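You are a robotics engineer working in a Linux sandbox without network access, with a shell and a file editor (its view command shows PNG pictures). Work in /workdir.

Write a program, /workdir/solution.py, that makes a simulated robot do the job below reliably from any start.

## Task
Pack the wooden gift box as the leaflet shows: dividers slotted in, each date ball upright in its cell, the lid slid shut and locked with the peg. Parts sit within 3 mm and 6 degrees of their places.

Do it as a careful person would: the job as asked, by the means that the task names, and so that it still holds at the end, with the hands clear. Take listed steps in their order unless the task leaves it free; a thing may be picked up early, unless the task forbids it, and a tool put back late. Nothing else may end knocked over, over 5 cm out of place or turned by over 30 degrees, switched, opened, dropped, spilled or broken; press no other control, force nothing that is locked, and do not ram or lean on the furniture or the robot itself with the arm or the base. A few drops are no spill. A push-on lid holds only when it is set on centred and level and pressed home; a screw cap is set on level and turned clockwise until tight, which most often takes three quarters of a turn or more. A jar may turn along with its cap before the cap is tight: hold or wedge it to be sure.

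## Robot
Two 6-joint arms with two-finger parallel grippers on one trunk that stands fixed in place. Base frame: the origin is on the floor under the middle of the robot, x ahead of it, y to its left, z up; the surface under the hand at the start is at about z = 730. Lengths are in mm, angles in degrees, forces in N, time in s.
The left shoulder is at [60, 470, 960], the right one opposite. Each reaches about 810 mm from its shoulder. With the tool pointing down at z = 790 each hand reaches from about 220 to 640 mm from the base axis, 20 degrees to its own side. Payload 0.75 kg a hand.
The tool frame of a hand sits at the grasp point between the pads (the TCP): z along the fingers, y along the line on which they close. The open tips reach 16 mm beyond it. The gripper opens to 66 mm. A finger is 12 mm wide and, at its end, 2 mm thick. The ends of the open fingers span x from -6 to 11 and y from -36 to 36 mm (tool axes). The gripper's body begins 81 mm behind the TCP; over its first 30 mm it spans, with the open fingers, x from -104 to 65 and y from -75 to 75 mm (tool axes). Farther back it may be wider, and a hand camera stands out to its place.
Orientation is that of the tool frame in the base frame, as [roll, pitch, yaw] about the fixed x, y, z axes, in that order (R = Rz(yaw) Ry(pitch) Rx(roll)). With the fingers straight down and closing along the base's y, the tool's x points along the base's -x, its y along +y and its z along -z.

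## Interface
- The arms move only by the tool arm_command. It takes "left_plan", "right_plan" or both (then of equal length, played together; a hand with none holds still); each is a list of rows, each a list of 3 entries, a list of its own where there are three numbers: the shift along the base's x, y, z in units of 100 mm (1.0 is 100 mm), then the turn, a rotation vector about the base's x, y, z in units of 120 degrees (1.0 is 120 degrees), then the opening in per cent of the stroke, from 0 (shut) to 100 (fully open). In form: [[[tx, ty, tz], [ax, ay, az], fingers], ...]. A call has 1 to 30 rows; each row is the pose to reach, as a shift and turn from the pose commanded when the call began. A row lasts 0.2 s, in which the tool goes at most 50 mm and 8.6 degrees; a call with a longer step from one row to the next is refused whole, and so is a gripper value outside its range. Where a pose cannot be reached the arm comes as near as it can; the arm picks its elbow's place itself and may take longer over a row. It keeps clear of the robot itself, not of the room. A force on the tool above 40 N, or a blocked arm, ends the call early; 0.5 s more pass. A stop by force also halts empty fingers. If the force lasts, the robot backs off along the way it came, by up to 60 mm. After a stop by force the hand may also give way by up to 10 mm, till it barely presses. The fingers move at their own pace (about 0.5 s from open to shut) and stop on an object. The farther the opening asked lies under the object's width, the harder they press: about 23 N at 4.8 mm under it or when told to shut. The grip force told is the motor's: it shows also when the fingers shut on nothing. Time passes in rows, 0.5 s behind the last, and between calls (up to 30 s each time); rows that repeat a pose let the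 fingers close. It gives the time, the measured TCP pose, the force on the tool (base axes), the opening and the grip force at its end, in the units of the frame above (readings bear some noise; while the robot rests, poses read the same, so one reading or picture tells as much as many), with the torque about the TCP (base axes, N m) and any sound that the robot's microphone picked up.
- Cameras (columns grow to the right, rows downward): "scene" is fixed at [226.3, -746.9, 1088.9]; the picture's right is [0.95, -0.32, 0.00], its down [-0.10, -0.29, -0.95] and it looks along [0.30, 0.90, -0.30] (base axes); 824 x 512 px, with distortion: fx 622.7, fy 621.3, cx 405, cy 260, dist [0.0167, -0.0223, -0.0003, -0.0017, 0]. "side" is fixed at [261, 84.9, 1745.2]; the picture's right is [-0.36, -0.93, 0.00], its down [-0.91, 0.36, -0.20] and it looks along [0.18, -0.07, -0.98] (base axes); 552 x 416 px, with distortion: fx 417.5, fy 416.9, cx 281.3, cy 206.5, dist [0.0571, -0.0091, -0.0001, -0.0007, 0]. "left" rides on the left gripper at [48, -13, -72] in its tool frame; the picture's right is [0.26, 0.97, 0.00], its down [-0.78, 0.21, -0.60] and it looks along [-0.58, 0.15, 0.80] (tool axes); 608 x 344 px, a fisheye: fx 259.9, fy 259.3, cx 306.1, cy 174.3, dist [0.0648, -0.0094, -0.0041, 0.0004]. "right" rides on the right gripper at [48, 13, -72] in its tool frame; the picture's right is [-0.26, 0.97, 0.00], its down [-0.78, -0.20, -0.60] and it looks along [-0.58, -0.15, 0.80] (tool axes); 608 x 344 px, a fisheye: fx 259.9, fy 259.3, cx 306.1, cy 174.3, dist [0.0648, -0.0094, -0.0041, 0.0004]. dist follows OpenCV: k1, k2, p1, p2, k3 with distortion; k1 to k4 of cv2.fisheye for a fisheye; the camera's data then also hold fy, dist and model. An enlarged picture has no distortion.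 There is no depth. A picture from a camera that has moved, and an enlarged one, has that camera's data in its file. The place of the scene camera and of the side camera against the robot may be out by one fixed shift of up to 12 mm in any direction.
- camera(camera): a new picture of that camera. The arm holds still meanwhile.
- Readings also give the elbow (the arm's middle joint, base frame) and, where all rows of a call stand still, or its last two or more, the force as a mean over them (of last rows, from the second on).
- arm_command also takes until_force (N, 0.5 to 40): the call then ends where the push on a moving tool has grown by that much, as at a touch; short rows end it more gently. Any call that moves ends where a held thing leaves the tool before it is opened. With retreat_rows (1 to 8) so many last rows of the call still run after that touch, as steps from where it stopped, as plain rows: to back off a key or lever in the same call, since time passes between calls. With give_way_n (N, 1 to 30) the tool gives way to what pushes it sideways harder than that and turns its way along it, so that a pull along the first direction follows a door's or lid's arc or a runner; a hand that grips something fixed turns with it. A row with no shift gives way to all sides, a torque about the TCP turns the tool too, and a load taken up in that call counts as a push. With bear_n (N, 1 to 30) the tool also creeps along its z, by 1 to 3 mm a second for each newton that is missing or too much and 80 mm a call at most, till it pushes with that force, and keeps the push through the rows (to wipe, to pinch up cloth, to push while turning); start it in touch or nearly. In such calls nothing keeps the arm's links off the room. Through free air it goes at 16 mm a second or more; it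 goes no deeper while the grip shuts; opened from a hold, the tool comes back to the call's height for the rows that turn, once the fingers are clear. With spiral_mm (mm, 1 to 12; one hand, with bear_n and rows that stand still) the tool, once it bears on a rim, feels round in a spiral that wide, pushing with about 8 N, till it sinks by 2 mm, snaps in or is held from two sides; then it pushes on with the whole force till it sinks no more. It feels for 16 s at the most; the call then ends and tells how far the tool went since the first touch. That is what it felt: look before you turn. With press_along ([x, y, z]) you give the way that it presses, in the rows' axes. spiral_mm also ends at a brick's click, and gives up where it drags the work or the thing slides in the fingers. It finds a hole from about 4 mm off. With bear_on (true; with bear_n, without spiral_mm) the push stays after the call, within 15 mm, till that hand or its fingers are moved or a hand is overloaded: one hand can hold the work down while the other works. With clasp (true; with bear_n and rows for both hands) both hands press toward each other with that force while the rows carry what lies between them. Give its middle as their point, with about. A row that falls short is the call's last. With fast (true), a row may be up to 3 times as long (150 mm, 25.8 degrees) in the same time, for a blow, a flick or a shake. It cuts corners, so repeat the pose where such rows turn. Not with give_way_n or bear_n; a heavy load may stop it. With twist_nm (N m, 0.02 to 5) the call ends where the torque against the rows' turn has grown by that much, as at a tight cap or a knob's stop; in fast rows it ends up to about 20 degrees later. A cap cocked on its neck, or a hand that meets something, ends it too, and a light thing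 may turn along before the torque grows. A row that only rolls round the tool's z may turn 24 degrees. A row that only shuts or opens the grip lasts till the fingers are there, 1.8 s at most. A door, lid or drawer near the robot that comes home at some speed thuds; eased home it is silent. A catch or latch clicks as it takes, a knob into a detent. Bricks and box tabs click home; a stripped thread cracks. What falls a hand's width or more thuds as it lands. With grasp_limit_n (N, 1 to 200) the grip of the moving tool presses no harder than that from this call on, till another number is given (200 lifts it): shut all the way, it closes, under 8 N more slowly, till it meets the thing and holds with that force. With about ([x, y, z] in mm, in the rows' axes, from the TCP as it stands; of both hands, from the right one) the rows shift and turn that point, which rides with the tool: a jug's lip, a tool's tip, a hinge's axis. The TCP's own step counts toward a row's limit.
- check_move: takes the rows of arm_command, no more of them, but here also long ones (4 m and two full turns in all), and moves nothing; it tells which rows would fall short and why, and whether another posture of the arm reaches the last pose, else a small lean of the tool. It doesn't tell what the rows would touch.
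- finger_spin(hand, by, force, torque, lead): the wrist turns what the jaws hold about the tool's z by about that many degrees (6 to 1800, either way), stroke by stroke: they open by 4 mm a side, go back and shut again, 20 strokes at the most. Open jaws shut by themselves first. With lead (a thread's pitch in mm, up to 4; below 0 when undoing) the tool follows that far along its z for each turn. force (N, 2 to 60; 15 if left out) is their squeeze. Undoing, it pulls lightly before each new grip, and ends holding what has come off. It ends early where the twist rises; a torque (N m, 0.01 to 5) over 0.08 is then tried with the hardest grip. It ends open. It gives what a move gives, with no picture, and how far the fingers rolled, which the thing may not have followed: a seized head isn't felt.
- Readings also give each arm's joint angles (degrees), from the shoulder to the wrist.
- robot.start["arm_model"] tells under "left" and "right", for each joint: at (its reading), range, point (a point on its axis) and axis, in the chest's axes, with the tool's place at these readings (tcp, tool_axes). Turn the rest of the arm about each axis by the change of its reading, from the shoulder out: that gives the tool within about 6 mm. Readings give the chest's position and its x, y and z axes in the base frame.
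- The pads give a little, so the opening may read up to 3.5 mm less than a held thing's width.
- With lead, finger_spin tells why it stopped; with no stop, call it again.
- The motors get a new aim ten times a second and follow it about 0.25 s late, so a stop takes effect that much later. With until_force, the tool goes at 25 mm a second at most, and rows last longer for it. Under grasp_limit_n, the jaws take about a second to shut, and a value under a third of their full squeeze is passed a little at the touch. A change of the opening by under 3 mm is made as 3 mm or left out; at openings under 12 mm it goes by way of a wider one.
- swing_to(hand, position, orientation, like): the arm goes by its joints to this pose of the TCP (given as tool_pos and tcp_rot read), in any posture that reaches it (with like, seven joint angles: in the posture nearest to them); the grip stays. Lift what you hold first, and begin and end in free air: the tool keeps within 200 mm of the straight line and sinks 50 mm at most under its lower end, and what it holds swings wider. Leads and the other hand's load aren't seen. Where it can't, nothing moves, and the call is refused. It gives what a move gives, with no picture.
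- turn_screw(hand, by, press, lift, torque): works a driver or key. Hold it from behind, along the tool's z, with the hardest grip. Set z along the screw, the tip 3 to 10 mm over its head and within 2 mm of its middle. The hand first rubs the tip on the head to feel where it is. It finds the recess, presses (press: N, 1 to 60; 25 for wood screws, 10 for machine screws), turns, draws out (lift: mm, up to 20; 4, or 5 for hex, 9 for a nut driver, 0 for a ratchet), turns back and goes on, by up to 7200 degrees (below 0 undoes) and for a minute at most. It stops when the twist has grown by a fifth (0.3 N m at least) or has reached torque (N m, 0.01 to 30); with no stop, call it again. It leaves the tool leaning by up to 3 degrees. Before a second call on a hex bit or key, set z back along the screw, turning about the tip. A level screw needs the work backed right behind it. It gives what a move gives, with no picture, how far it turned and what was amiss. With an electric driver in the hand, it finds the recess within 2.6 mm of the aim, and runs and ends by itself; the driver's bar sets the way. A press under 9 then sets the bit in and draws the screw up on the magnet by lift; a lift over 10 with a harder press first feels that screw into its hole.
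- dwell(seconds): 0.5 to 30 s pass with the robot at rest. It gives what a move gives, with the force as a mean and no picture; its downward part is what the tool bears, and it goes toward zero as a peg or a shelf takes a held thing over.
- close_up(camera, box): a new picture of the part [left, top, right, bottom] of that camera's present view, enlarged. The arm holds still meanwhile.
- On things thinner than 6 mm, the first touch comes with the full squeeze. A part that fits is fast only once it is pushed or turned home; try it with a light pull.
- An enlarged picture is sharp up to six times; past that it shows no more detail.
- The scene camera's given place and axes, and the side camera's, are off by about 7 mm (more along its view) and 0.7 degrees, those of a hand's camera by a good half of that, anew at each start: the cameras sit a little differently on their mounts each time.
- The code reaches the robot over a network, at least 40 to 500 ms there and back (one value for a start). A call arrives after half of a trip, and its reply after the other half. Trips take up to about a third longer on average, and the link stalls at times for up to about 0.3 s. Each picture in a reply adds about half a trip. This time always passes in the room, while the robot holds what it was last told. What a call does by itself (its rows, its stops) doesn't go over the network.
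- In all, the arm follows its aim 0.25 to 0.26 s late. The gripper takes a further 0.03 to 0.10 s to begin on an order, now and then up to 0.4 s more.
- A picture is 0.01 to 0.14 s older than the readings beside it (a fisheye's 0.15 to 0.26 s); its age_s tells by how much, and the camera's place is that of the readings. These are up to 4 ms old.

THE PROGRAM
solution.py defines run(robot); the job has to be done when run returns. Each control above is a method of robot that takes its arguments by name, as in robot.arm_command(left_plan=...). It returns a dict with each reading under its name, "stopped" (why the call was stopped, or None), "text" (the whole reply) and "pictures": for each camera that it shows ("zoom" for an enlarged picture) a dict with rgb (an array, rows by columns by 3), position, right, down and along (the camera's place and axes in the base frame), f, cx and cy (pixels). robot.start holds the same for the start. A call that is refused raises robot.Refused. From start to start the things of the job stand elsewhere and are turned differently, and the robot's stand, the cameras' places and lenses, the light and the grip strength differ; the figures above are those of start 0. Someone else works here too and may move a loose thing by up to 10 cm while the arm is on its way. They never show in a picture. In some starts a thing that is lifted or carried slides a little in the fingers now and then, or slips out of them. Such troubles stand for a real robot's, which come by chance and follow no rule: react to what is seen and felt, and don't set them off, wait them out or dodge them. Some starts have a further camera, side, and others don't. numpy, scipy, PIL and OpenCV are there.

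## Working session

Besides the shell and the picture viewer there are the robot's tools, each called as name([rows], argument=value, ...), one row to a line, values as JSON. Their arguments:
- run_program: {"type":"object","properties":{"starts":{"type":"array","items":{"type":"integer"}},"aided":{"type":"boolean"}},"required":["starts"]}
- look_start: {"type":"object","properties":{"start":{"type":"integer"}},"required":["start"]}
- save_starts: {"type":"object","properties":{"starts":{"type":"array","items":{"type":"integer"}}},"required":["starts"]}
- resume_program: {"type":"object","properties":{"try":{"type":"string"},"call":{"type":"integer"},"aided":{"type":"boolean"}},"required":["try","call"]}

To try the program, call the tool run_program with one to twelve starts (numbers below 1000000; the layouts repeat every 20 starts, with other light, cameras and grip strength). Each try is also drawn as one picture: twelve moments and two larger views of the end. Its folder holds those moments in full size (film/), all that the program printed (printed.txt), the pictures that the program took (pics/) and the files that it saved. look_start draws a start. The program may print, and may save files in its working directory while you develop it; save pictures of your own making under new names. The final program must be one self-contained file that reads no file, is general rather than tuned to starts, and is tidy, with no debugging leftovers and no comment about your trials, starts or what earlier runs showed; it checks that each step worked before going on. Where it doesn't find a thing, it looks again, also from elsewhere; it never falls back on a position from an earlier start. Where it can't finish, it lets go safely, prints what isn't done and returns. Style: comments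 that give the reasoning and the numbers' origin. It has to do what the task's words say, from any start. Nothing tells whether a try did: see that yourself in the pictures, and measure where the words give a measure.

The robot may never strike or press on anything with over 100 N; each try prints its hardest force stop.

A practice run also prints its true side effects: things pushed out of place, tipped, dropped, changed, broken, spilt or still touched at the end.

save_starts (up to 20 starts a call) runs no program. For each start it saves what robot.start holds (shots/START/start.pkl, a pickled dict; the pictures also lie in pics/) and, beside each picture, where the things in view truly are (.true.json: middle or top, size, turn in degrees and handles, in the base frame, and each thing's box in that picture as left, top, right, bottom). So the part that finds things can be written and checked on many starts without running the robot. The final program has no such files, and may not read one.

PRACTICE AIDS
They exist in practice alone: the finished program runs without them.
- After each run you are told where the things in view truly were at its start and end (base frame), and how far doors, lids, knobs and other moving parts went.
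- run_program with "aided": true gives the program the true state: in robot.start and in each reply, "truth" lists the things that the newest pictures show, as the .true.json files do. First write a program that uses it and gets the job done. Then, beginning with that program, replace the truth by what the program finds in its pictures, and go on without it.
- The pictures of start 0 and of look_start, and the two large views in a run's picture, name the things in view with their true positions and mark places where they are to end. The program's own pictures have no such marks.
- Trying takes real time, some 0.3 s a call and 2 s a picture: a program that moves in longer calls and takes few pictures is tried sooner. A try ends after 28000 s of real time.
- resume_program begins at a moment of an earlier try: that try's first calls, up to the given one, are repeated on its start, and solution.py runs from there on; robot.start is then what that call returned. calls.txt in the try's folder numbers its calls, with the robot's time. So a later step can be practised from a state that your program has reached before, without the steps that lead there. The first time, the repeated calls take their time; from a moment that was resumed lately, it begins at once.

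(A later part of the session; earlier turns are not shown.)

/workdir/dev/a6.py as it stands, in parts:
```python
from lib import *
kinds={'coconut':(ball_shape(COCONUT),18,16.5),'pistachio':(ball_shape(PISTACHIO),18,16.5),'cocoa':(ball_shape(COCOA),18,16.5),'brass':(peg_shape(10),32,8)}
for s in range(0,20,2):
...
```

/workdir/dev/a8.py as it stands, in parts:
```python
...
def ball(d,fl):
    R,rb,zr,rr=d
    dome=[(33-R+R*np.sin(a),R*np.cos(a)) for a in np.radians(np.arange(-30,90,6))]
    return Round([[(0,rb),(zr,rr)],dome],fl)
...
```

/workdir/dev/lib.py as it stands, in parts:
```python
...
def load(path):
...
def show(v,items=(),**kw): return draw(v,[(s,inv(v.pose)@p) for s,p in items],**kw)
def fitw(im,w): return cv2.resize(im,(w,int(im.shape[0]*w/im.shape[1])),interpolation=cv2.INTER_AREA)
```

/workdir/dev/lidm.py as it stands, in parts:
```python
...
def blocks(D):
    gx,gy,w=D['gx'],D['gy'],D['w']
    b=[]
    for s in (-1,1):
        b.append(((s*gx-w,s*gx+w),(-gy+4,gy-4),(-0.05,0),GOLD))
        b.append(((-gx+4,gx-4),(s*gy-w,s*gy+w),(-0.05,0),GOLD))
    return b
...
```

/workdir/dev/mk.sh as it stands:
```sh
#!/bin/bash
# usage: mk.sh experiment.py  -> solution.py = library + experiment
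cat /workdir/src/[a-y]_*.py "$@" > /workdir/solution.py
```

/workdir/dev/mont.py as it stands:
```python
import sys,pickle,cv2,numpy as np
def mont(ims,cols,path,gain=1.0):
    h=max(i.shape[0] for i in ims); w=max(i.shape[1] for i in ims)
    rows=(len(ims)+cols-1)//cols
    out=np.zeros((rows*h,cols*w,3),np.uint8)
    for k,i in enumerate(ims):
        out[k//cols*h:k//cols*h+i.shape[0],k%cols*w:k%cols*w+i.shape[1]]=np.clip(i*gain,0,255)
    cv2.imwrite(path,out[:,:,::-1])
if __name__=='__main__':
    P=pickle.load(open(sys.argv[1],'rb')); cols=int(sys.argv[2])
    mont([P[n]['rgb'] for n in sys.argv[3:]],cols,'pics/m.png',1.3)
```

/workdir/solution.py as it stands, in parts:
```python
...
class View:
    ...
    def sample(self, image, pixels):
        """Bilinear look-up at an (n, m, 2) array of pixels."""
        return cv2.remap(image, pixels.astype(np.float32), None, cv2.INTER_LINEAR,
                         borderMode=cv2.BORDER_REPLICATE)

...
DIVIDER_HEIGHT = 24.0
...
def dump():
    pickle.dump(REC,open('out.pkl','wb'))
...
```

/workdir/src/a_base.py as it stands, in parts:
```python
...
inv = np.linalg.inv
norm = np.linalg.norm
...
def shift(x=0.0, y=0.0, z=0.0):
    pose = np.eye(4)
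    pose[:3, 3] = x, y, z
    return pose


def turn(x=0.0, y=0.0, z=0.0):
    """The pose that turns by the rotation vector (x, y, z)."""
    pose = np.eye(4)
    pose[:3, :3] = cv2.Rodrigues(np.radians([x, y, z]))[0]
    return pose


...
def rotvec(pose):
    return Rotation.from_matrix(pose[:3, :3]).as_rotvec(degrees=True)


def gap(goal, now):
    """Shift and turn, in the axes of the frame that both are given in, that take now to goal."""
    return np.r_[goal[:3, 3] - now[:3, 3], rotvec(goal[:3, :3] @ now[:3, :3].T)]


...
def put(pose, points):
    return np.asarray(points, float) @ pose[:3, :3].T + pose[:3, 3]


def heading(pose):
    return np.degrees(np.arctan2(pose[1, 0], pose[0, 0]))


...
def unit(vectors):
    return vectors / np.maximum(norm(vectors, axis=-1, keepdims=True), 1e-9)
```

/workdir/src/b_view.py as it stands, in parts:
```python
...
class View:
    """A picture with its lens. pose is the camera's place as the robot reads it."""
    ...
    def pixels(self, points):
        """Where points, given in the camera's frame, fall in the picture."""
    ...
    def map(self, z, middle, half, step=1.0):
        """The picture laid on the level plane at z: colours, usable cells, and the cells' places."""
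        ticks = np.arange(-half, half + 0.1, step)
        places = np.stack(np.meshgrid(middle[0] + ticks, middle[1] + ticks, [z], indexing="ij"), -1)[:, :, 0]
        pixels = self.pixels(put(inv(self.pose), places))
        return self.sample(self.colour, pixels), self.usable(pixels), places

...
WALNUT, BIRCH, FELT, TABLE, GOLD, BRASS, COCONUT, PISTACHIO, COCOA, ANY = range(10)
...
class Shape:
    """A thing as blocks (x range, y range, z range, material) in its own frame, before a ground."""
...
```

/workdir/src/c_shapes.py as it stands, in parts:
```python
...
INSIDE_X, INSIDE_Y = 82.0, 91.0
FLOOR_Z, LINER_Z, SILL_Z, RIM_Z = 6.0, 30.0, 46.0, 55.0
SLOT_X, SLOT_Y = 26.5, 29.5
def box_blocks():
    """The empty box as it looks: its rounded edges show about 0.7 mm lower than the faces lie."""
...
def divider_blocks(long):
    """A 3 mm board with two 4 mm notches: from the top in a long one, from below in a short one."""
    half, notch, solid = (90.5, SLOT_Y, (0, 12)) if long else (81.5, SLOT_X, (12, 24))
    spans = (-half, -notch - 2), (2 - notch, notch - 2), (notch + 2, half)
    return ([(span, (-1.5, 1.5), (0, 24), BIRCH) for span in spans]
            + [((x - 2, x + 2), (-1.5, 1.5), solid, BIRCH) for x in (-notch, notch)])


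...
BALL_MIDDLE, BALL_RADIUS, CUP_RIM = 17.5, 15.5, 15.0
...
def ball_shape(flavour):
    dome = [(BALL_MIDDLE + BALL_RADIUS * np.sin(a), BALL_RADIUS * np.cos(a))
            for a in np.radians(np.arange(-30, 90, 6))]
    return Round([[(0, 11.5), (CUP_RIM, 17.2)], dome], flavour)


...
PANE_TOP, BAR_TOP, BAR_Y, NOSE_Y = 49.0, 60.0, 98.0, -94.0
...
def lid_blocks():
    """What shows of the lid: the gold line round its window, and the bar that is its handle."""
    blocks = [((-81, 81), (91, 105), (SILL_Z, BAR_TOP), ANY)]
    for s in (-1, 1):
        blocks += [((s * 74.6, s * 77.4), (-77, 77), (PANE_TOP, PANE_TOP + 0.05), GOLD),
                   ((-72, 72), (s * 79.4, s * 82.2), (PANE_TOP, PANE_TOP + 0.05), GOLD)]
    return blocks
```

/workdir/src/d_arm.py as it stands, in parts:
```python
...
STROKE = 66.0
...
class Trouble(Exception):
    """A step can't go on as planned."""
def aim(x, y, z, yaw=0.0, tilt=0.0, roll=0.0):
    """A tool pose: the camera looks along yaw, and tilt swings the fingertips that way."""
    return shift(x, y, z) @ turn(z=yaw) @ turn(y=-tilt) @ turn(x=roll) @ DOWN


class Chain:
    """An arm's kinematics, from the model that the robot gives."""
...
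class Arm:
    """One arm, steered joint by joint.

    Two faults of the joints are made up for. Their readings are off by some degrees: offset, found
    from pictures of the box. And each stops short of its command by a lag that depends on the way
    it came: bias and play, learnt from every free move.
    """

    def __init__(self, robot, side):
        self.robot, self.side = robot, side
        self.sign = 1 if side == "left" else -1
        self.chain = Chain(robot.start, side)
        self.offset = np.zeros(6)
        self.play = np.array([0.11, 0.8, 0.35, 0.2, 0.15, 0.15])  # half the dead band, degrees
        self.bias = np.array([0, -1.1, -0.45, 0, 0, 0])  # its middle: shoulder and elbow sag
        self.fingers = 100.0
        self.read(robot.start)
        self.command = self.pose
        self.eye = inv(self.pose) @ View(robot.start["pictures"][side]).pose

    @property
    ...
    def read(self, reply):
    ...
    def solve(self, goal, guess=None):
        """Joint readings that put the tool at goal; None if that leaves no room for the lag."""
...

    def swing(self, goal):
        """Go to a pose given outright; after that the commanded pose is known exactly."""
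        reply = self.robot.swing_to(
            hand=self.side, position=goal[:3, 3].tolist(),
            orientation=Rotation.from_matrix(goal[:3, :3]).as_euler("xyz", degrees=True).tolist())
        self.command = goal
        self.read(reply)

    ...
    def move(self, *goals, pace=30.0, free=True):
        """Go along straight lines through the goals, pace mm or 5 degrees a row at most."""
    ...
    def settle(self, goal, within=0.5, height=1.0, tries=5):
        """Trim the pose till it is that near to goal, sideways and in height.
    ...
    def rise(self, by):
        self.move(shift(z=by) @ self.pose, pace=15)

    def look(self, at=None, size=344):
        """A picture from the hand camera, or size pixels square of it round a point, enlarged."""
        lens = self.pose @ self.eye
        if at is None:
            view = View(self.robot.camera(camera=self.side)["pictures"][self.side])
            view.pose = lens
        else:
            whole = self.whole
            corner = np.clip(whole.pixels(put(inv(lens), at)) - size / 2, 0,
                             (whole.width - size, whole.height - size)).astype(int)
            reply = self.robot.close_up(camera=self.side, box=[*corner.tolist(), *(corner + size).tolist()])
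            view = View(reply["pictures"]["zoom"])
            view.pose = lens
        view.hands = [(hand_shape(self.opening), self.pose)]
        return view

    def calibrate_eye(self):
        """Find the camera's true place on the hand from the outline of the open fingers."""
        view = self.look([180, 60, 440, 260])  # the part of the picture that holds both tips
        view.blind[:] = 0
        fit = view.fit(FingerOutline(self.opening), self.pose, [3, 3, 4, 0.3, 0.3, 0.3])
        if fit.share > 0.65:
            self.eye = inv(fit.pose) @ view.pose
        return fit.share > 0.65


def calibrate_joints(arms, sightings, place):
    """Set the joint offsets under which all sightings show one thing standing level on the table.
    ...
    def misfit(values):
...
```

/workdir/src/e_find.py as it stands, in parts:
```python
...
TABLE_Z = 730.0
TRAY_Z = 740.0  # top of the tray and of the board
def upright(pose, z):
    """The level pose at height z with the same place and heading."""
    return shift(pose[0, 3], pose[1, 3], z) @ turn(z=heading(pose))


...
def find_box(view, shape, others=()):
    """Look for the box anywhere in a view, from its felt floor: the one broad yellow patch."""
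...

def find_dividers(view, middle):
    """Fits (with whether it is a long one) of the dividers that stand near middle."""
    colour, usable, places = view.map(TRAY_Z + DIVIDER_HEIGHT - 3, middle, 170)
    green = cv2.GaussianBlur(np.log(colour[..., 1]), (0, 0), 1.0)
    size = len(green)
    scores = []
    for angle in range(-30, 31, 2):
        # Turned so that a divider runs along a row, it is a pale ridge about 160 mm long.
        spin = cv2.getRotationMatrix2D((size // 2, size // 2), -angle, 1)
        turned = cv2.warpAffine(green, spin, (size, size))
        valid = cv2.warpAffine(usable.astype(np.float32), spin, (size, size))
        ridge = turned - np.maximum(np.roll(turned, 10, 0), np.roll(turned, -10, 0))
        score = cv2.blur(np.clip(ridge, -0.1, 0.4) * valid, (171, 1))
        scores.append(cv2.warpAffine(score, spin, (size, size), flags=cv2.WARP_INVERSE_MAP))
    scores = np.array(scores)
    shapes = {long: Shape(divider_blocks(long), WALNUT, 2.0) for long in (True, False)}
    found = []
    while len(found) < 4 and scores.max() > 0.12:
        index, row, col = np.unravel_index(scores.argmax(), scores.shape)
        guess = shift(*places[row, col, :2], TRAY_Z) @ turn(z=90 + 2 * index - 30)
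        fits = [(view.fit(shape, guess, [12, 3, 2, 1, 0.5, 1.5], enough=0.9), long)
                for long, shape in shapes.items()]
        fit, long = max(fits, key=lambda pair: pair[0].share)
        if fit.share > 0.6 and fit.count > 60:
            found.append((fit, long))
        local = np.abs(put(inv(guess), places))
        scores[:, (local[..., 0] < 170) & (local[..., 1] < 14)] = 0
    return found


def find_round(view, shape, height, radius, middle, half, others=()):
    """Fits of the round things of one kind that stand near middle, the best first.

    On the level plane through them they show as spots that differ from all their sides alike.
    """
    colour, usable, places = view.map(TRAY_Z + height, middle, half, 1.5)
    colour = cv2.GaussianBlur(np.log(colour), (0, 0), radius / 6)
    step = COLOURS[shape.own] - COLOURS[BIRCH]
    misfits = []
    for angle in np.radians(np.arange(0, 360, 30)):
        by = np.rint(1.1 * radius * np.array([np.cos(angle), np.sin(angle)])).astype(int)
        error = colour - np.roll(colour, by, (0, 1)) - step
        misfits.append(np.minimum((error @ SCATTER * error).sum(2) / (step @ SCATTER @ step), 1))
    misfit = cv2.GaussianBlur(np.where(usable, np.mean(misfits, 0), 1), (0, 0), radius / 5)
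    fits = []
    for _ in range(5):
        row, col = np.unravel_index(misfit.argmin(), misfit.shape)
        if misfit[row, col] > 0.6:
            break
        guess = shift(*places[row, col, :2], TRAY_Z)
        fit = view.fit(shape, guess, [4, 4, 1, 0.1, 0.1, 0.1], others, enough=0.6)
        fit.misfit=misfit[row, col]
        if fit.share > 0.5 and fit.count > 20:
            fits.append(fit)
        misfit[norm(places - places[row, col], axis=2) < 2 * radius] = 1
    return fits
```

```bash
cd /workdir; python - <<'E'
p='src/d_arm.py'; s=open(p).read()
s=s.replace('''        self.eye = inv(self.pose) @ View(robot.start["pictures"][side]).pose
''','''        self.whole = View(robot.start["pictures"][side])
        self.eye = inv(self.pose) @ self.whole.pose
''')
s=s.replace('''        lens = self.pose @ self.eye
        if at is None:
            view = View(self.robot.camera(camera=self.side)["pictures"][self.side])
            view.pose = lens
        else:
            whole = self.whole
            corner = np.clip(whole.pixels(put(inv(lens), at)) - size / 2, 0,
                             (whole.width - size, whole.height - size)).astype(int)
            reply = self.robot.close_up(camera=self.side, box=[*corner.tolist(), *(corner + size).tolist()])
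            view = View(reply["pictures"]["zoom"])
            view.pose = lens
''','''        camera = self.pose @ self.eye
        if at is None:
            view = View(self.robot.camera(camera=self.side)["pictures"][self.side])
        else:
            corner = np.clip(self.whole.pixels(put(inv(camera), at)) - size / 2, 0,
                             (self.whole.width - size, self.whole.height - size)).astype(int)
            part = corner.tolist() + (corner + size).tolist()
            view = View(self.robot.close_up(camera=self.side, box=part)["pictures"]["zoom"])
        view.pose = camera
''')
s=s.replace("view = self.look([180, 60, 440, 260])  # the part of the picture that holds both tips","view = self.look(put(self.pose, (0, 0, 12)), 240)  # the part that holds both tips")
open(p,'w').write(s)
p='src/e_find.py'; s=open(p).read()
s=s.replace("        fit.misfit=misfit[row, col]\n","")
s+='''

def find_lid(view, shape, middle, others=()):
    """Look for the lid near middle, from its gold line: a thin, bright, yellow rectangle."""
    height = 753.0  # the pane's top, on the tray's rails
    colour, usable, places = view.map(height, middle, 240, 1.5)
    red, green, blue = np.moveaxis(np.log(colour), -1, 0)
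    line = cv2.morphologyEx(2 * green - blue, cv2.MORPH_TOPHAT, np.ones((7, 7), np.uint8))
    line = cv2.GaussianBlur(np.clip(line * usable, 0, 1), (0, 0), 1.5)
    tries = []
    for angle in range(-42, 43, 3):
        corners = put(turn(z=angle), [(-76, -81, 0), (76, -81, 0), (76, 81, 0), (-76, 81, 0)])
        frame = cv2.polylines(np.zeros((161, 161), np.float32),
                              [np.rint(80 + corners[:, 1::-1] / 1.5).astype(np.int32)], True, 1)
        score = cv2.filter2D(line, -1, frame, borderType=cv2.BORDER_CONSTANT)
        x, y, _ = places[np.unravel_index(score.argmax(), score.shape)]
        tries.append((score.max(), x, y, angle))
    _, x, y, angle = max(tries)
    return view.fit(shape, shift(x, y, height - PANE_TOP) @ turn(z=angle), [5, 5, 4, 1, 1, 2], others)
'''
open(p,'w').write(s)
E
cat > src/f_job.py <<'E'


# ---------------------------------------------------------------- the job

# The leaflet's view from above, as (row from near to far, column from right to left).
CELLS = {COCONUT: [(1, 1), (0, 0), (-1, -1)], PISTACHIO: [(-1, 1), (0, -1), (1, 0)],
         COCOA: [(1, -1), (-1, 0), (0, 1)]}
NAMES = {COCONUT: "coconut", PISTACHIO: "pistachio", COCOA: "cocoa"}
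WORK = shift(378, 28, TABLE_Z)
PARK = {"left": aim(420, 350, 920, -90), "right": aim(440, -260, 900, 10)}


def log(*a): print(*a)


class Packer:
    def __init__(self, robot):
        self.left, self.right = Arm(robot, "left"), Arm(robot, "right")
        self.box = self.home = None
        self.blocks = box_blocks()
        self.box_shape = Shape(self.blocks)
        self.packed = []  # (shape, pose in the box) of the balls that are in

    # -------- the box

    def around(self):
        return [(self.box_shape, self.box)] + [(shape, self.box @ at) for shape, at in self.packed]

    def see_box(self, view, doubt=2.0, others=()):
        fit = view.fit(self.box_shape, self.box, [doubt, doubt, 1.5, 0.6, 0.6, 0.6 * doubt],
                       self.around()[1:] + list(others))
        note('box', view, fit, self.box)
        if fit.share < 0.65 or fit.count < 80:
            raise Trouble("the box isn't where it was")
        self.box = fit.pose

    def calibrate(self):
        left, right = self.left, self.right
        left.swing(aim(440, 110, 950, 0, -10))
        right.swing(aim(420, -300, 900))
        for arm in (left, right):
            log(arm.calibrate_eye(), arm.eye[:3, 3])
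        fit = find_box(left.look(), self.box_shape)
        self.box, sightings = upright(fit.pose, TABLE_Z), []

        def sight(arm, fit):
            log('sight %.2f' % fit.share, fit.count)
            if fit.share < 0.7:
                raise Trouble("the box isn't seen well")
            sightings.append((arm, arm.angles, inv(arm.pose) @ fit.pose, fit.spread))
            self.box = calibrate_joints([left, right], sightings, self.box)

        sight(left, fit)
        for pose in (aim(-110, 60, 170, -25), aim(-70, 30, 130, -90, 15), aim(-20, 150, 150, -80)):
            left.move(shift(*self.box[:3, 3]) @ pose)
            sight(left, left.look().fit(self.box_shape, self.box, [6, 6, 3, 1, 1, 2]))
        left.move(PARK["left"])
        right.move(shift(*self.box[:3, 3]) @ aim(-110, -130, 170, 45, 10))
        sight(right, find_box(right.look(), self.box_shape))
        for pose in (aim(-130, -50, 130, 10, 25), aim(-30, -140, 130, 90, 20)):
            right.move(shift(*self.box[:3, 3]) @ pose)
            sight(right, right.look().fit(self.box_shape, self.box, [6, 6, 3, 1, 1, 2]))
        right.move(PARK["right"])
        self.home = self.box
        log(left.offset, right.offset, self.box[:3, 3], heading(self.box))

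    def fetch_box(self):
        arm = self.left
        grip = aim(-86.5, 0, 47, -90, 15)
        arm.grip(30)
        arm.move(self.box @ shift(z=45) @ grip)
        self.see_box(arm.look(), 4)
        arm.move(self.box @ grip, pace=12)
        arm.settle(self.box @ grip, 1.5, 2)
        arm.grip(0, grasp_limit_n=200)
        # The arm trails its command by some mm under the drag.
        goal = shift(*(5 * unit(WORK[:3, 3] - self.box[:3, 3]))) @ WORK
        arm.move(goal @ inv(upright(self.box, TABLE_Z)) @ arm.pose, pace=8, free=False)
        arm.grip(30)
        arm.rise(60)
        arm.grip(STROKE)
        self.box = WORK
        arm.move(WORK @ aim(0, 100, 150, -90))
        self.see_box(arm.look(), 5)
        log('box at', self.box[:3, 3], heading(self.box))

    # -------- dividers

    def add_divider(self, long, side):
        arm = self.left
        shape = Shape(divider_blocks(long), WALNUT, 1.5)
        slot = (shift(side * SLOT_X, 0, FLOOR_Z) @ turn(z=90) if long
                else shift(0, side * SLOT_Y, FLOOR_Z) @ turn(z=180))
        arm.move(aim(390, 350, 930, -90))
        found = [fit.pose for fit, kind in find_dividers(arm.look(), (390, 300)) if kind == long]
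        place = upright(max(found, key=lambda pose: pose[0, 3]), TRAY_Z)
        grip = shift(-3, 0, 26) @ turn(x=180)
        arm.move(shift(z=45) @ place @ grip)
        view = arm.look()
        fit = view.fit(shape, place, [3, 3, 2, 0.5, 0.5, 1])
        note('div', view, fit, place)
        place = fit.pose
        arm.grip(22)
        arm.move(place @ grip, pace=12)
        arm.settle(place @ grip, 1, 1)
        arm.grip(0)
        held = inv(arm.pose) @ place
        arm.rise(50)
        view = arm.look(put(arm.pose, (30, 0, 10)), 160)
        fit = view.fit(shape, arm.pose @ held, [2, 1, 1, 1, 1, 1])
        note('held', view, fit, arm.pose @ held)
        held = inv(arm.pose) @ fit.pose

        def measure(doubt):
            nonlocal held
            view = arm.look(put(arm.pose, (20, -8, 16)))
            self.see_box(view, doubt, [(shape, arm.pose @ held)])
            fit = view.fit(shape, arm.pose @ held, [1.5, 0.3, 0.5, 0.2, 0.4, 0.2], self.around())
            note('held', view, fit, arm.pose @ held)
            return fit.pose

        def goal(height, yaw=0):
            return self.box @ slot @ shift(z=height) @ turn(z=yaw)

        arm.move(shift(z=20) @ arm.pose, goal(60, 15) @ inv(held))
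        held = inv(arm.pose) @ measure(3)
        arm.move(goal(28, 15) @ inv(held), pace=10)
        arm.settle(goal(26.5, 15) @ inv(held), 0.6, 1.2)
        for _ in range(3):
            now = measure(1.5)
            if abs(gap(inv(goal(0)) @ now, np.eye(4))[0]) < 0.5:
                break
            arm.settle(goal(26.5, 15) @ inv(now) @ arm.pose, 0.3, 1.5, 2)
        arm.move(shift(*now[:3, 3]) @ turn(*rotvec(goal(0))) @ inv(now) @ arm.pose, free=False)
        for attempt in range(4):
            for _ in range(6):
                now = measure(1.5)
                error = gap(inv(goal(26)) @ now, np.eye(4))
                log('  err', error)
                if abs(error[1]) + 1.5 * abs(error[5]) < 0.5 and abs(error[2]) < 1.8:
                    break
                arm.settle(goal(26) @ inv(now) @ arm.pose, 0.15, 1.8, 1)
            arm.grip(12)
            arm.grip(0)
            log('opening', arm.opening)
            if arm.opening < 0.8:
                break
            arm.rise(2)
        arm.rise(40)
        arm.grip(STROKE)
        arm.move(self.box @ aim(-60, 70, 130, -45))
        view = arm.look(put(self.box, (0, 0, 20)), 260)
        self.see_box(view, 2, [(shape, goal(0))])
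        fit = view.fit(shape, goal(0), [0.5, 0.5, 6, 1, 2, 0.3], self.around())
        note('seated', view, fit, goal(0))
        for xs, ys, zs, material in divider_blocks(long):
            corners = put(slot, np.array([xs, ys, zs]).T).round(3)
            self.blocks.append((*corners.T, material))
        self.box_shape = Shape(self.blocks)

    # -------- balls

    def plan_ball(self, ball, cell):
        """Grips (in the ball's frame) to take the ball by and to set it down by."""
        arm = self.right
        backs = np.arange(0, 46, 1.5)
        fingers = np.array([(x, side * (18.8 + 0.45 * b), 16 - b) for b in backs for side in (-1, 1)
                            for x in (-0.8 - 0.42 * b, 9.1 + 0.22 * b)])

        def grip(yaw, tilt, roll):
            return aim(0, 0, CUP_RIM, yaw, tilt, roll) @ shift(-4, 0, -12)

        def room(angles):
            points = put(shift(z=3) @ grip(*angles), fingers)
            x, y, z = put(cell, points).T
            aside = np.c_[25 - abs(points[:, 0]), 28 - abs(points[:, 1]),
                          INSIDE_X - abs(x), INSIDE_Y + y, INSIDE_Y - y]
            above = z[:, None] - [LINER_Z, LINER_Z, RIM_Z, RIM_Z, SILL_Z]
            clear = np.hypot(aside.clip(0), above.clip(0)) + np.maximum(aside, above).clip(None, 0)
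            return clear.min() - 0.05 * abs(angles[2]) - 0.005 * abs(angles[0] - 20)

        shoulder = arm.chain.points[1]
        facing = np.degrees(np.arctan2(*(ball[:3, 3] - shoulder)[1::-1]))
        options = itertools.product(range(-40, 100, 10), range(-10, 31, 5), (-5, 0, 5))
        for angles in sorted(options, key=room, reverse=True)[:150]:
            take = grip(facing, *angles[1:])
            if arm.reaches(self.box @ cell @ grip(*angles)) and arm.reaches(ball @ take):
                log('plan', angles, round(room(angles), 1))
                return take, angles[0] - facing
        raise Trouble("a ball or its cell is out of reach")

    def add_ball(self, flavour, row, column):
        arm = self.right
        shape = ball_shape(flavour)
        cell = shift(53 * row, 59 * column, FLOOR_Z)
        arm.move(aim(450, -230, 890, 10))
        found = find_round(arm.look(), shape, 18, 16.5, (500, -220), 200, self.around())
        found = [fit.pose for fit in found if np.abs(put(inv(self.box), fit.pose[:3, 3])[:2]).max() > 95]
        place = min(found, key=lambda pose: norm(pose[:3, 3] - arm.chain.points[1]))
        grip, spin = self.plan_ball(place, cell)
        arm.grip(52)
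        arm.move(shift(z=45) @ place @ grip)
        view = arm.look(put(place, (0, 0, 18)), 150)
        fit = view.fit(shape, place, [4, 4, 1, 0.1, 0.1, 0.1])
        note('ball', view, fit, place)
        place = fit.pose
        arm.move(place @ grip, pace=12)
        arm.settle(place @ grip, 0.8, 1)
        arm.grip(0, grasp_limit_n=4)
        log('grip', arm.opening, arm.reply['right_grasp_force'])
        held = inv(arm.pose) @ place
        arm.rise(58)
        view = arm.look(put(arm.pose, (10, 0, 10)), 200)
        fit = view.fit(shape, arm.pose @ held, [2, 2, 1, 0.1, 0.1, 0.1])
        note('held', view, fit, arm.pose @ held)
        held = inv(arm.pose) @ fit.pose

        def goal(height):
            return self.box @ cell @ shift(z=height) @ turn(z=spin)

        def measure(doubt):
            view = arm.look(put(arm.pose, (10, 0, 16)))
            self.see_box(view, doubt, [(shape, arm.pose @ held)])
            fit = view.fit(shape, arm.pose @ held, [1.5, 1.5, 0.7, 0.1, 0.1, 0.1], self.around())
            note('held', view, fit, arm.pose @ held)
            return fit.pose

        arm.move(goal(62) @ inv(held))
        arm.move(goal(40) @ inv(held), pace=12)
        held = inv(arm.pose) @ measure(3)
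        arm.move(goal(12) @ inv(held), pace=8)
        arm.settle(goal(12) @ inv(held), 0.6, 2)
        arm.move(goal(2) @ inv(held), pace=5, free=False)
        for _ in range(3):
            now = measure(1.5)
            error = gap(now, goal(2))
            log('  err', error)
            if norm(error[:2]) < 0.9 and abs(error[2]) < 1.5:
                break
            arm.settle(goal(2) @ inv(now) @ arm.pose, 0.3, 1.5, 1)
        arm.grip(39)
        arm.rise(45)
        view = arm.look(put(goal(0), (0, 0, 18)))
        self.see_box(view, 2, [(shape, goal(0))])
        fit = view.fit(shape, goal(0), [2, 2, 0.3, 0.1, 0.1, 0.1], self.around())
        note('placed', view, fit, goal(0))
        self.packed.append((shape, inv(self.box) @ fit.pose))
        arm.rise(30)
E
python - <<'E'
p='/workdir/src/d_arm.py'; s=open(p).read()
s=s.replace('''    def swing(self, goal):''','''    def reaches(self, goal):
        """Whether the arm gets there with its elbow still bent by 25 degrees."""
        if norm(put(goal, (0, 0, -200)) - self.chain.points[1]) > 610:  # the wrist, 200 mm behind
            return False
        angles = self.solve(goal)
        return angles is not None and angles[2] > 25

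    def swing(self, goal):''')
open(p,'w').write(s)
E
cat > dev/rec.py <<'E'


import pickle,base64,traceback
np.set_printoptions(precision=2,suppress=True,linewidth=200)
REC={}
CALLS=[0]
class Counted:
    def __init__(s,r): s.r=r; s.start=r.start; s.Refused=r.Refused
    def __getattr__(s,n):
        f=getattr(s.r,n)
        def g(**k):
            CALLS[0]+=1; return f(**k)
        return g
def keep(name,v,**kw):
    d=dict(v.__dict__); d['hands']=[p for _,p in v.hands]; d.pop('colour'); d.pop('blind'); d.update(kw); REC[name]=d
def note(tag,view,fit,prior):
    n=f'{CALLS[0]}{tag}'; keep(n,view,fit=fit.pose,prior=prior)
    print(' ',n,'%.2f'%fit.share,fit.count,gap(inv(prior)@fit.pose,np.eye(4)).round(1))
def scene(robot,name,p,half=130):
    v=SCENE[0]; c=v.pixels(put(inv(v.pose),np.array(p,float))); d=norm(v.pose[:3,3]-p); h=half*v.focal[0]/d
    r=robot.close_up(camera='scene',box=[int(c[0]-h),int(c[1]-h*.62),int(c[0]+h),int(c[1]+h*.62)]); keep(name,View(r['pictures']['zoom'])); return r
def truth(robot,name,r=None):
    r=r or robot.camera(camera='scene'); print('  T',[(t['name'][:5],t['centre'],t['yaw'],t['tilt']) for t in r.get('truth',[]) if any(n in t['name'] for n in name.split()) and -80<t['centre'][1]<160])
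SCENE=[None]
def small(v):
    return dict(rgb=np.zeros((v.height,v.width,3),np.uint8),f=v.focal[0],fy=v.focal[1],cx=v.centre[0]+.5*v.fisheye,cy=v.centre[1]+.5*v.fisheye,dist=v.dist,model='fisheye' if v.fisheye else '',position=v.pose[:3,3],right=v.pose[:3,0],down=v.pose[:3,1],along=v.pose[:3,2])
def save(job,name):
    import zlib
    st={k:v for k,v in job.__dict__.items() if k not in('left','right','box_shape','packed','lid_shape')}
    st['packed']=[(getattr(s,'own',None),p) for s,p in job.packed]
    for A in (job.left,job.right):
        d={k:v for k,v in A.__dict__.items() if k not in('robot','chain','whole','reply')}; d['chain']=A.chain.__dict__; d['whole']=small(A.whole); st[A.side]=d
    st['scene']=small(SCENE[0]); st['calls']=CALLS[0]
    open(f'state_{name}.txt','w').write(base64.b64encode(zlib.compress(pickle.dumps(st))).decode()); print('STATE',name,CALLS[0])
def restore(robot,txt):
    import zlib
    st=pickle.loads(zlib.decompress(base64.b64decode(txt))); job=Packer.__new__(Packer)
    SCENE[0]=View(st.pop('scene')); CALLS[0]=st.pop('calls')
    for side in ('left','right'):
        d=st.pop(side); A=Arm.__new__(Arm); A.__dict__.update(d); A.robot=robot; A.chain=Chain.__new__(Chain); A.chain.__dict__.update(d['chain']); A.whole=View(d['whole']); setattr(job,side,A)
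    job.__dict__.update(st); job.box_shape=Shape(job.blocks); job.packed=[(ball_shape(o) if o else Shape(lid_blocks(),WALNUT),p) for o,p in job.packed]
    return job
def run(robot):
    robot=Counted(robot)
    if 'STATE' in globals(): job=restore(robot,STATE)
    else: SCENE[0]=View(robot.start['pictures']['scene']); job=Packer(robot)
    try: exp(robot,job)
    except Exception: traceback.print_exc(limit=-3,file=__import__('sys').stdout)
    finally: pickle.dump(REC,open('out.pkl','wb'))
E
cat > dev/e7.py <<'E'
def exp(robot,job):
    job.calibrate(); job.fetch_box(); save(job,'box')
    for k,(long,side) in enumerate(((True,1),(True,-1),(False,-1),(False,1))):
        job.add_divider(long,side); truth(robot,'box divider'); save(job,f'd{k}')
    job.left.move(PARK['left'])
    for fl in (COCONUT,):
        for c in CELLS[fl]:
            job.add_ball(fl,*c); truth(robot,'box '+NAMES[fl])
        save(job,NAMES[fl])
E
dev/mk.sh dev/rec.py dev/e7.py
```

```text
(no output)
```

run_program(starts=[3], aided=true)

```text
start 3: the program ran to its end; ended at 99 s after 67 calls; force stops 0; side effects: none; picture: runs/011_start3/film.png
truly, at the start (base frame, mm): wooden gift box middle [479.0, 50.0, 757.0], turned -89.0 degrees; long divider middle [419.0, 290.0, 752.0], turned -90.0 degrees; short divider middle [355.0, 290.0, 752.0], turned -90.0 degrees; long divider middle [451.0, 290.0, 752.0], turned -90.0 degrees; short divider middle [387.0, 290.0, 752.0], turned -90.0 degrees; coconut date ball middle [448.0, -135.0, 756.0], turned -90.0 degrees; coconut date ball middle [448.0, -205.0, 756.0], turned -90.0 degrees; coconut date ball middle [448.0, -275.0, 756.0], turned -90.0 degrees; pistachio date ball middle [523.0, -135.0, 756.0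], turned -90.0 degrees; pistachio date ball middle [523.0, -205.0, 756.0], turned -90.0 degrees; pistachio date ball middle [523.0, -275.0, 756.0], turned -90.0 degrees; cocoa date ball middle [598.0, -135.0, 756.0], turned -90.0 degrees; cocoa date ball middle [598.0, -205.0, 756.0], turned -90.0 degrees; cocoa date ball middle [598.0, -275.0, 756.0], turned -90.0 degrees; sliding window lid middle [570.0, 290.0, 757.0], turned -90.0 degrees; brass peg middle [383.0, -291.0, 760.0], turned -90.0 degrees
truly, at the end (base frame, mm): wooden gift box middle [387.0, 31.0, 757.0], turned -89.0 degrees; long divider middle [419.0, 290.0, 752.0], turned -90.0 degrees; short divider middle [355.0, 290.0, 752.0], turned -90.0 degrees; long divider middle [414.0, 29.0, 748.0], turned -89.0 degrees; short divider middle [387.0, 290.0, 752.0], turned -90.0 degrees; coconut date ball middle [448.0, -135.0, 756.0], turned -90.0 degrees; coconut date ball middle [448.0, -205.0, 756.0], turned -90.0 degrees; coconut date ball middle [448.0, -275.0, 756.0], turned -90.0 degrees; pistachio date ball middle [523.0, -135.0, 756.0], turned -90.0 degrees; pistachio date ball middle [523.0, -205.0, 756.0], turned -90.0 degrees; pistachio date ball middle [523.0, -275.0, 756.0], turned -90.0 degrees; cocoa date ball middle [598.0, -135.0, 756.0], turned -90.0 degrees; cocoa date ball middle [598.0, -205.0, 756.0], turned -90.0 degrees; cocoa date ball middle [598.0, -275.0, 756.0], turned -90.0 degrees; sliding window lid middle [570.0, 290.0, 757.0], turned -90.0 degrees; brass peg middle [383.0, -291.0, 760.0], turned -90.0 degrees
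True [ 50.62 -15.75 -72.3 ]
True [ 50.05  17.43 -77.29]
sight 0.79 372
sight 0.85 486
sight 0.83 510
sight 0.92 617
sight 0.85 465
sight 0.82 510
sight 0.77 518
[ 1.85  0.53  0.   -5.57  0.75  7.83] [ 1.86  0.4  -0.55 -3.68  0.26  0.99] [473.46  49.69 730.  ] 0.8184485923836933
  22box 0.82 236 [-1.7 -0.2  0.6 -0.2  0.2  0.2]
  32box 0.88 681 [ 4.7  0.8  1.6 -0.6  0.2  1. ]
box at [382.71  28.76 731.61] 0.9608950106682939
STATE box 32
  36div 1.00 169 [-0.5  0.6 -0.9  0.3 -0.2 -0.2]
  42held 0.93 66 [-0.6 -0.4 -0.1 -0.6 -0.  -0.1]
  44box 0.94 340 [-1.2  0.1 -0.6  0.1 -0.1 -0. ]
  44held 0.99 76 [-0.1  0.1 -0.1 -0.  -0.1 -0.1]
  48box 0.98 173 [-0.4 -0.1  0.   0.1  0.3  0.1]
  48held 1.00 77 [ 0.  0.  0. -0. -0. -0.]
  50box 0.95 201 [ 0.2 -0.  -0.1 -0.1 -0.2 -0.2]
  50held 0.99 76 [-0.2  0.   0.1  0.1  0.   0.1]
  err [-0.16 -0.6  -2.07  0.48 -0.21  0.3 ]
  52box 0.95 191 [-0.2  0.7  0.1 -0.  -0.1  0. ]
  52held 0.99 76 [-0.2 -0.   0.   0.   0.   0.1]
  err [ 0.42  0.7  -6.04  0.44 -0.2  -0.01]
  54box 0.96 202 [-0.5  0.4 -0.  -0.1  0.   0. ]
  54held 0.99 76 [-0.2 -0.   0.   0.  -0.   0. ]
  err [ 0.5   0.38 -2.71  0.05 -0.64 -0.04]
  56box 0.96 205 [ 0.2  0.2 -0.3  0.  -0.1  0.1]
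  56held 0.97 76 [-0.1  0.   0.1  0.  -0.1 -0.1]
  err [ 0.52  1.15 -2.55  0.23 -0.26 -0.38]
  58box 0.97 220 [-0.6  0.6  1.   0.1  0.2  0. ]
  58held 0.97 75 [-0.2 -0.   0.  -0.  -0.  -0. ]
  err [ 0.21 -0.27  1.63 -0.03  0.14 -0.11]
opening 0.0
  64box 0.80 414 [-0.4  0.7 -0.2  0.1 -0.2  0.2]
  64seated 0.95 237 [ 0.1 -0.2 -0.2 -0.5  0.1 -0.1]
  T [('woode', [387.0, 31.0, 757.0], -89.0, 0), ('long ', [414.0, 29.0, 748.0], -89.0, 0)]
STATE d0 65
Traceback (most recent call last):
  File "solution.py", line 1113, in run
    try: exp(robot,job)
         ~~~^^^^^^^^^^^
  File "solution.py", line 1119, in exp
    job.add_divider(long,side); truth(robot,'box divider'); save(job,f'd{k}')
    ~~~~~~~~~~~~~~~^^^^^^^^^^^
  File "solution.py", line 914, in add_divider
    place = upright(max(found, key=lambda pose: pose[0, 3]), TRAY_Z)
                    ~~~^^^^^^^^^^^^^^^^^^^^^^^^^^^^^^^^^^^^
ValueError: max() iterable argument is empty
```

```bash
cd /workdir; ls runs/011_start3/pics | tail -4; tail -4 runs/011_start3/calls.txt; cat >> dev/lib.py <<'E'
def pic(path):
    d=json.load(open(path.replace('.png','.json'))); d['rgb']=cv2.imread(path)[:,:,::-1].copy(); return View(d)
E
python - <<'E'
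import sys; sys.path.insert(0,'dev')
from lib import *
f=sorted(glob.glob('runs/011_start3/pics/*left.png'))[-1]; print(f)
v=pic(f); R=load('runs/011_start3')
mont([show(v),fitw(show(R['64seated'],[(Shape(divider_blocks(True),WALNUT,1.5),R['64seated'].fitted)]),400)],2,'pics/m.png')
E
```

```text
080_scene.json
080_scene.png
082_left.json
082_left.png
64 95.5 s close_up
65 95.8 s camera
66 99.1 s arm_command
67 99.2 s camera
runs/011_start3/pics/082_left.png
```

View /workdir/pics/m.png

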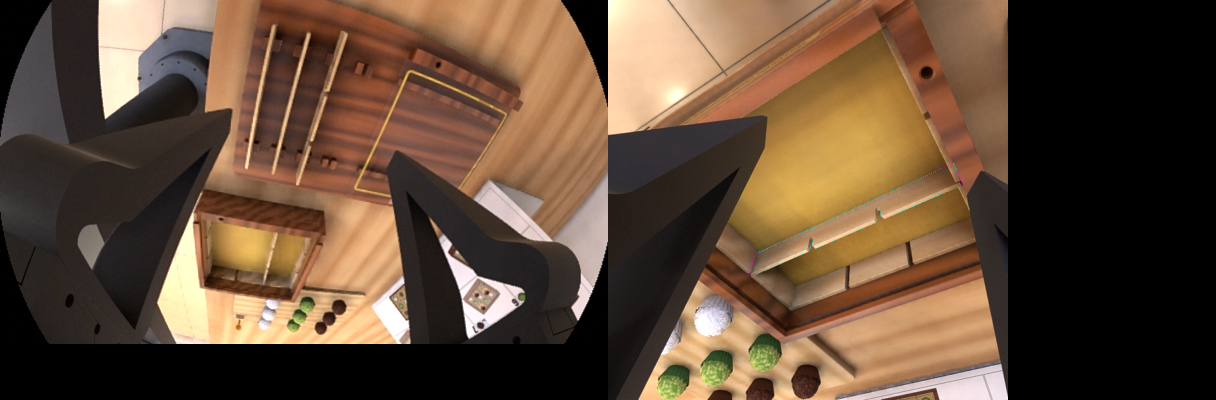

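```bash
cd /workdir; python - <<'E'
p='src/e_find.py'; s=open(p).read()
old=s[s.index("        fits = [(view.fit(shape, guess, [12, 3, 2"):s.index("        local = np.abs(put(inv(guess), places))")]
new='''        guess = view.fit(shapes[False], guess, [0.1, 3, 1, 1, 0.3, 1.5]).pose
        along, long = divider_kind(view, guess)
        fit = view.fit(shapes[long], guess @ shift(along), [2, 1, 2, 1, 0.5, 0.5], enough=0.85)
        if fit.share > 0.6 and fit.count > 60:
            found.append((fit, long))
'''
s=s.replace(old,new)
s=s.replace('''def find_dividers(view, middle):''','''def divider_kind(view, pose):
    """Where along pose's x a divider has its middle, and whether it is long, from its top edge."""
    ticks = np.arange(-130.0, 131)
    lines = np.stack(np.meshgrid(ticks, [0, -12, 12], [DIVIDER_HEIGHT - 0.5]), -1)[:, :, 0]
    pixels = view.pixels(put(inv(view.pose) @ pose, lines))
    top, one, other = np.log(view.sample(view.colour, pixels)[..., 1])
    # Birch is about 0.8 above walnut in this measure.
    pale = (np.clip(top - np.minimum(one, other), 0, 0.7) - 0.35) * view.usable(pixels[0])
    off = np.abs(ticks[35:-35, None] - ticks)
    scores = np.array([(off < 81.5) @ pale, ((off < 90.5) & (abs(off - SLOT_Y) > 2)) @ pale])
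    long, index = np.unravel_index(scores.argmax(), scores.shape)
    return ticks[35 + index], bool(long)


def find_dividers(view, middle):''')
s=s.replace("ticks = np.arange(-130.0, 131)","ticks = np.arange(-140.0, 141)").replace("ticks[35:-35, None]","ticks[95:-95, None]").replace("ticks[35 + index]","ticks[95 + index]")
open(p,'w').write(s)
p='src/f_job.py'; s=open(p).read()
s=s.replace('''        arm.move(aim(390, 350, 930, -90))
        found = [fit.pose for fit, kind in find_dividers(arm.look(), (390, 300)) if kind == long]''','''        arm.move(aim(385, 330, 910, -90, -10))
        view = arm.look((390, 300, 760))
        found = find_dividers(view, (390, 300))
        log([(kind, round(fit.share, 2)) for fit, kind in found])
        found = [fit.pose for fit, kind in found if kind == long]''')
open(p,'w').write(s)
p='dev/rec.py'; s=open(p).read()
s=s.replace("def run(robot):",'''REC['moves']=[]
_follow=Arm.follow
def follow(self,path,*a,**k):
    d=dict(side=self.side,before=self.angles.copy(),path=np.array(path),bias=self.bias.copy(),play=self.play.copy(),call=CALLS[0],free=(a+(k.get('free',True),))[0])
    _follow(self,path,*a,**k); d['after']=self.angles.copy(); d['force']=self.reply[self.side+'_contact_force']; REC['moves'].append(d)
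Arm.follow=follow
def run(robot):''')
open(p,'w').write(s)
E
python - <<'E'
import sys; sys.path.insert(0,'dev')
from lib import *
v=pic('runs/011_start3/pics/082_left.png')
print([(l,round(f.share,2),f.pose[:3,3].round()) for f,l in find_dividers(v,(390,300))])
for k,v in load('runs/007_start3').items(): print([(l,round(f.share,2),f.pose[:3,3].round()) for f,l in find_dividers(v,(390,300))])
E
cat > dev/rs.sh <<'E'
#!/bin/bash
# usage: rs.sh run state experiment
(cat /workdir/src/[a-y]_*.py /workdir/dev/rec.py; echo "STATE='$(cat /workdir/runs/$1/state_$2.txt)'"; cat $3) > /workdir/solution.py
grep "STATE $2 " /workdir/runs/$1/printed.txt
E
chmod +x dev/rs.sh
sed -i 's/^    job.calibrate(); job.fetch_box(); save(job,.box.)/    if CALLS[0]==0: job.calibrate(); job.fetch_box(); save(job,"box")/' dev/e7.py; dev/rs.sh 011_start3 box dev/e7.py
```

```text
[(True, np.float64(0.97), array([351., 264., 739.])), (True, np.float64(0.98), array([385., 262., 739.])), (True, np.float64(0.96), array([418., 264., 740.])), (False, np.float64(0.66), array([494., 256., 740.]))]
[(True, np.float64(0.95), array([416., 301., 740.])), (True, np.float64(0.89), array([448., 302., 740.])), (False, np.float64(1.0), array([385., 302., 739.])), (False, np.float64(0.96), array([353., 302., 740.]))]
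[(False, np.float64(1.0), array([352., 300., 738.])), (False, np.float64(0.98), array([384., 300., 739.])), (False, np.float64(0.77), array([448., 312., 737.])), (False, np.float64(0.93), array([416., 309., 739.]))]
STATE box 32
```

resume_program(try="011_start3", call=32, aided=true)

```text
start 3: the program ran to its end; ended at 379 s after 243 calls; force stops 0; side effects: gift coconut0 is still touched; picture: runs/012_start3/film.png
truly, at the start (base frame, mm): wooden gift box middle [479.0, 50.0, 757.0], turned -89.0 degrees; long divider middle [419.0, 290.0, 752.0], turned -90.0 degrees; short divider middle [355.0, 290.0, 752.0], turned -90.0 degrees; long divider middle [451.0, 290.0, 752.0], turned -90.0 degrees; short divider middle [387.0, 290.0, 752.0], turned -90.0 degrees; coconut date ball middle [448.0, -135.0, 756.0], turned -90.0 degrees; coconut date ball middle [448.0, -205.0, 756.0], turned -90.0 degrees; coconut date ball middle [448.0, -275.0, 756.0], turned -90.0 degrees; pistachio date ball middle [523.0, -135.0, 756.0], turned -90.0 degrees; pistachio date ball middle [523.0, -205.0, 756.0], turned -90.0 degrees; pistachio date ball middle [523.0, -275.0, 756.0], turned -90.0 degrees; cocoa date ball middle [598.0, -135.0, 756.0], turned -90.0 degrees; cocoa date ball middle [598.0, -205.0, 756.0], turned -90.0 degrees; cocoa date ball middle [598.0, -275.0, 756.0], turned -90.0 degrees; sliding window lid middle [570.0, 290.0, 757.0], turned -90.0 degrees; brass peg middle [383.0, -291.0, 760.0], turned -90.0 degrees
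truly, at the end (base frame, mm): wooden gift box middle [387.0, 29.0, 757.0], turned -89.0 degrees; long divider middle [360.0, 26.0, 748.0], turned -89.0 degrees; short divider middle [386.0, 56.0, 748.0], turned 1.0 degrees; long divider middle [413.0, 27.0, 748.0], turned -89.0 degrees; short divider middle [387.0, -3.0, 748.0], turned 1.0 degrees; coconut date ball middle [336.0, -33.0, 753.0], turned -131.0 degrees; coconut date ball middle [389.0, 28.0, 752.0], turned -124.0 degrees; coconut date ball middle [440.0, 86.0, 752.0], turned -76.0 degrees; pistachio date ball middle [523.0, -135.0, 756.0], turned -90.0 degrees; pistachio date ball middle [523.0, -205.0, 756.0], turned -90.0 degrees; pistachio date ball middle [523.0, -275.0, 756.0], turned -90.0 degrees; cocoa date ball middle [598.0, -135.0, 756.0], turned -90.0 degrees; cocoa date ball middle [598.0, -205.0, 756.0], turned -90.0 degrees; cocoa date ball middle [598.0, -275.0, 756.0], turned -90.0 degrees; sliding window lid middle [570.0, 290.0, 757.0], turned -90.0 degrees; brass peg middle [383.0, -291.0, 760.0], turned -90.0 degrees
.0], -89.0, 0), ('long ', [361.0, 27.0, 748.0], -89.0, 0), ('short', [387.0, 57.0, 748.0], 1.0, 0), ('long ', [414.0, 28.0, 748.0], -89.0, 0), ('short', [388.0, -2.0, 748.0], 1.0, 0)]
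STATE d3 197
plan (40, 25, 0) 0.2
  203ball 0.50 38 [-2.   0.4  2.  -0.  -0.  -0. ]
grip 32.4 4.4
  207held 0.64 29 [ 0.7  1.2 -1.5 -0.  -0.  -0. ]
  210box 0.94 213 [-0.4 -0.8 -2.7  0.5 -0.1 -0. ]
  210held 1.00 45 [ 0.1 -0.  -0.1 -0.  -0.  -0. ]
  218box 0.89 154 [ 0.3  0.1  1.3  0.1 -0.1  0. ]
  218held 0.84 26 [-0.4  0.   0.2 -0.   0.  -0. ]
  err [ 0.15  0.5   1.89 -0.07 -0.1  -0.27]
  220box 0.91 155 [ 0.  -0.  -1.1  0.1 -0.1  0. ]
  220held 0.89 25 [-0.4  0.   0.1 -0.  -0.  -0. ]
  err [-1.3   0.17  0.79 -0.11  0.31 -0.36]
  222box 0.91 160 [ 0.2 -0.1 -0.   0.   0.   0.1]
  222held 0.87 26 [-0.4  0.   0.1 -0.  -0.  -0. ]
  err [-1.35  0.5   0.49 -0.16  0.16  0.22]
  226box 0.84 225 [-0.9 -0.7  0.1 -0.1  0.2 -0.3]
  226placed 0.41 33 [ 0.1 -0.8  0.2 -0.  -0.   0. ]
  T [('woode', [387.0, 29.0, 757.0], -89.0, 0), ('cocon', [440.0, 86.0, 752.0], -76.0, 0)]
plan (0, 0, 0) 4.2
  233ball 0.58 36 [-1.7 -1.   0.9  0.  -0.   0. ]
grip 32.4 3.9
  242held 0.50 21 [-0.3  0.9 -0.2  0.  -0.  -0. ]
  245box 0.89 346 [ 0.9 -0.1  3.  -0.4 -0.1  0.1]
  245held 0.76 32 [-0.2  0.1  0.5  0.  -0.  -0. ]
  249box 0.87 242 [-0.7 -0.5 -3.1 -0.1  0.  -0.1]
  249held 0.74 31 [-0.1  0.1  0.1 -0.   0.  -0. ]
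  err [ 0.78  0.6   2.05  0.25 -0.11 -0.01]
  251box 0.90 240 [ 0.2  0.4  2.7  0.  -0.1  0. ]
  251held 0.76 32 [-0.   0.   0.1 -0.   0.  -0. ]
  err [ 0.72  0.34  0.32  0.23 -0.15 -0.03]
  254box 0.92 445 [-0.1 -0.9 -3.6  0.1  0.1  0.1]
  254placed 0.53 46 [ 0.9  1.6  0.3  0.  -0.   0. ]
  T [('woode', [387.0, 29.0, 757.0], -89.0, 0), ('cocon', [389.0, 28.0, 752.0], -124.0, 0), ('cocon', [440.0, 86.0, 752.0], -76.0, 0)]
plan (0, 0, -5) 0.9
  261ball 0.59 38 [-1.4 -0.7  1.   0.  -0.   0. ]
grip 32.0 3.0
  266held 0.55 22 [-1.1 -0.4 -0.1 -0.  -0.  -0. ]
  269box 0.72 204 [ 0.8  0.2  3.   0.3 -0.1 -0.1]
  269held 0.88 36 [-0.1 -0.2  0.2  0.  -0.  -0. ]
  275box 0.63 193 [-0.2  0.1 -1.6 -0.4  0.   0.3]
Traceback (most recent call last):
  File "solution.py", line 1070, in add_ball
    now = measure(1.5)
  File "solution.py", line 1058, in measure
    self.see_box(view, doubt, [(shape, arm.pose @ held)])
    ~~~~~~~~~~~~^^^^^^^^^^^^^^^^^^^^^^^^^^^^^^^^^^^^^^^^^
  File "solution.py", line 866, in see_box
    raise Trouble("the box isn't where it was")
<run_path>.Trouble: the box isn't where it was
```

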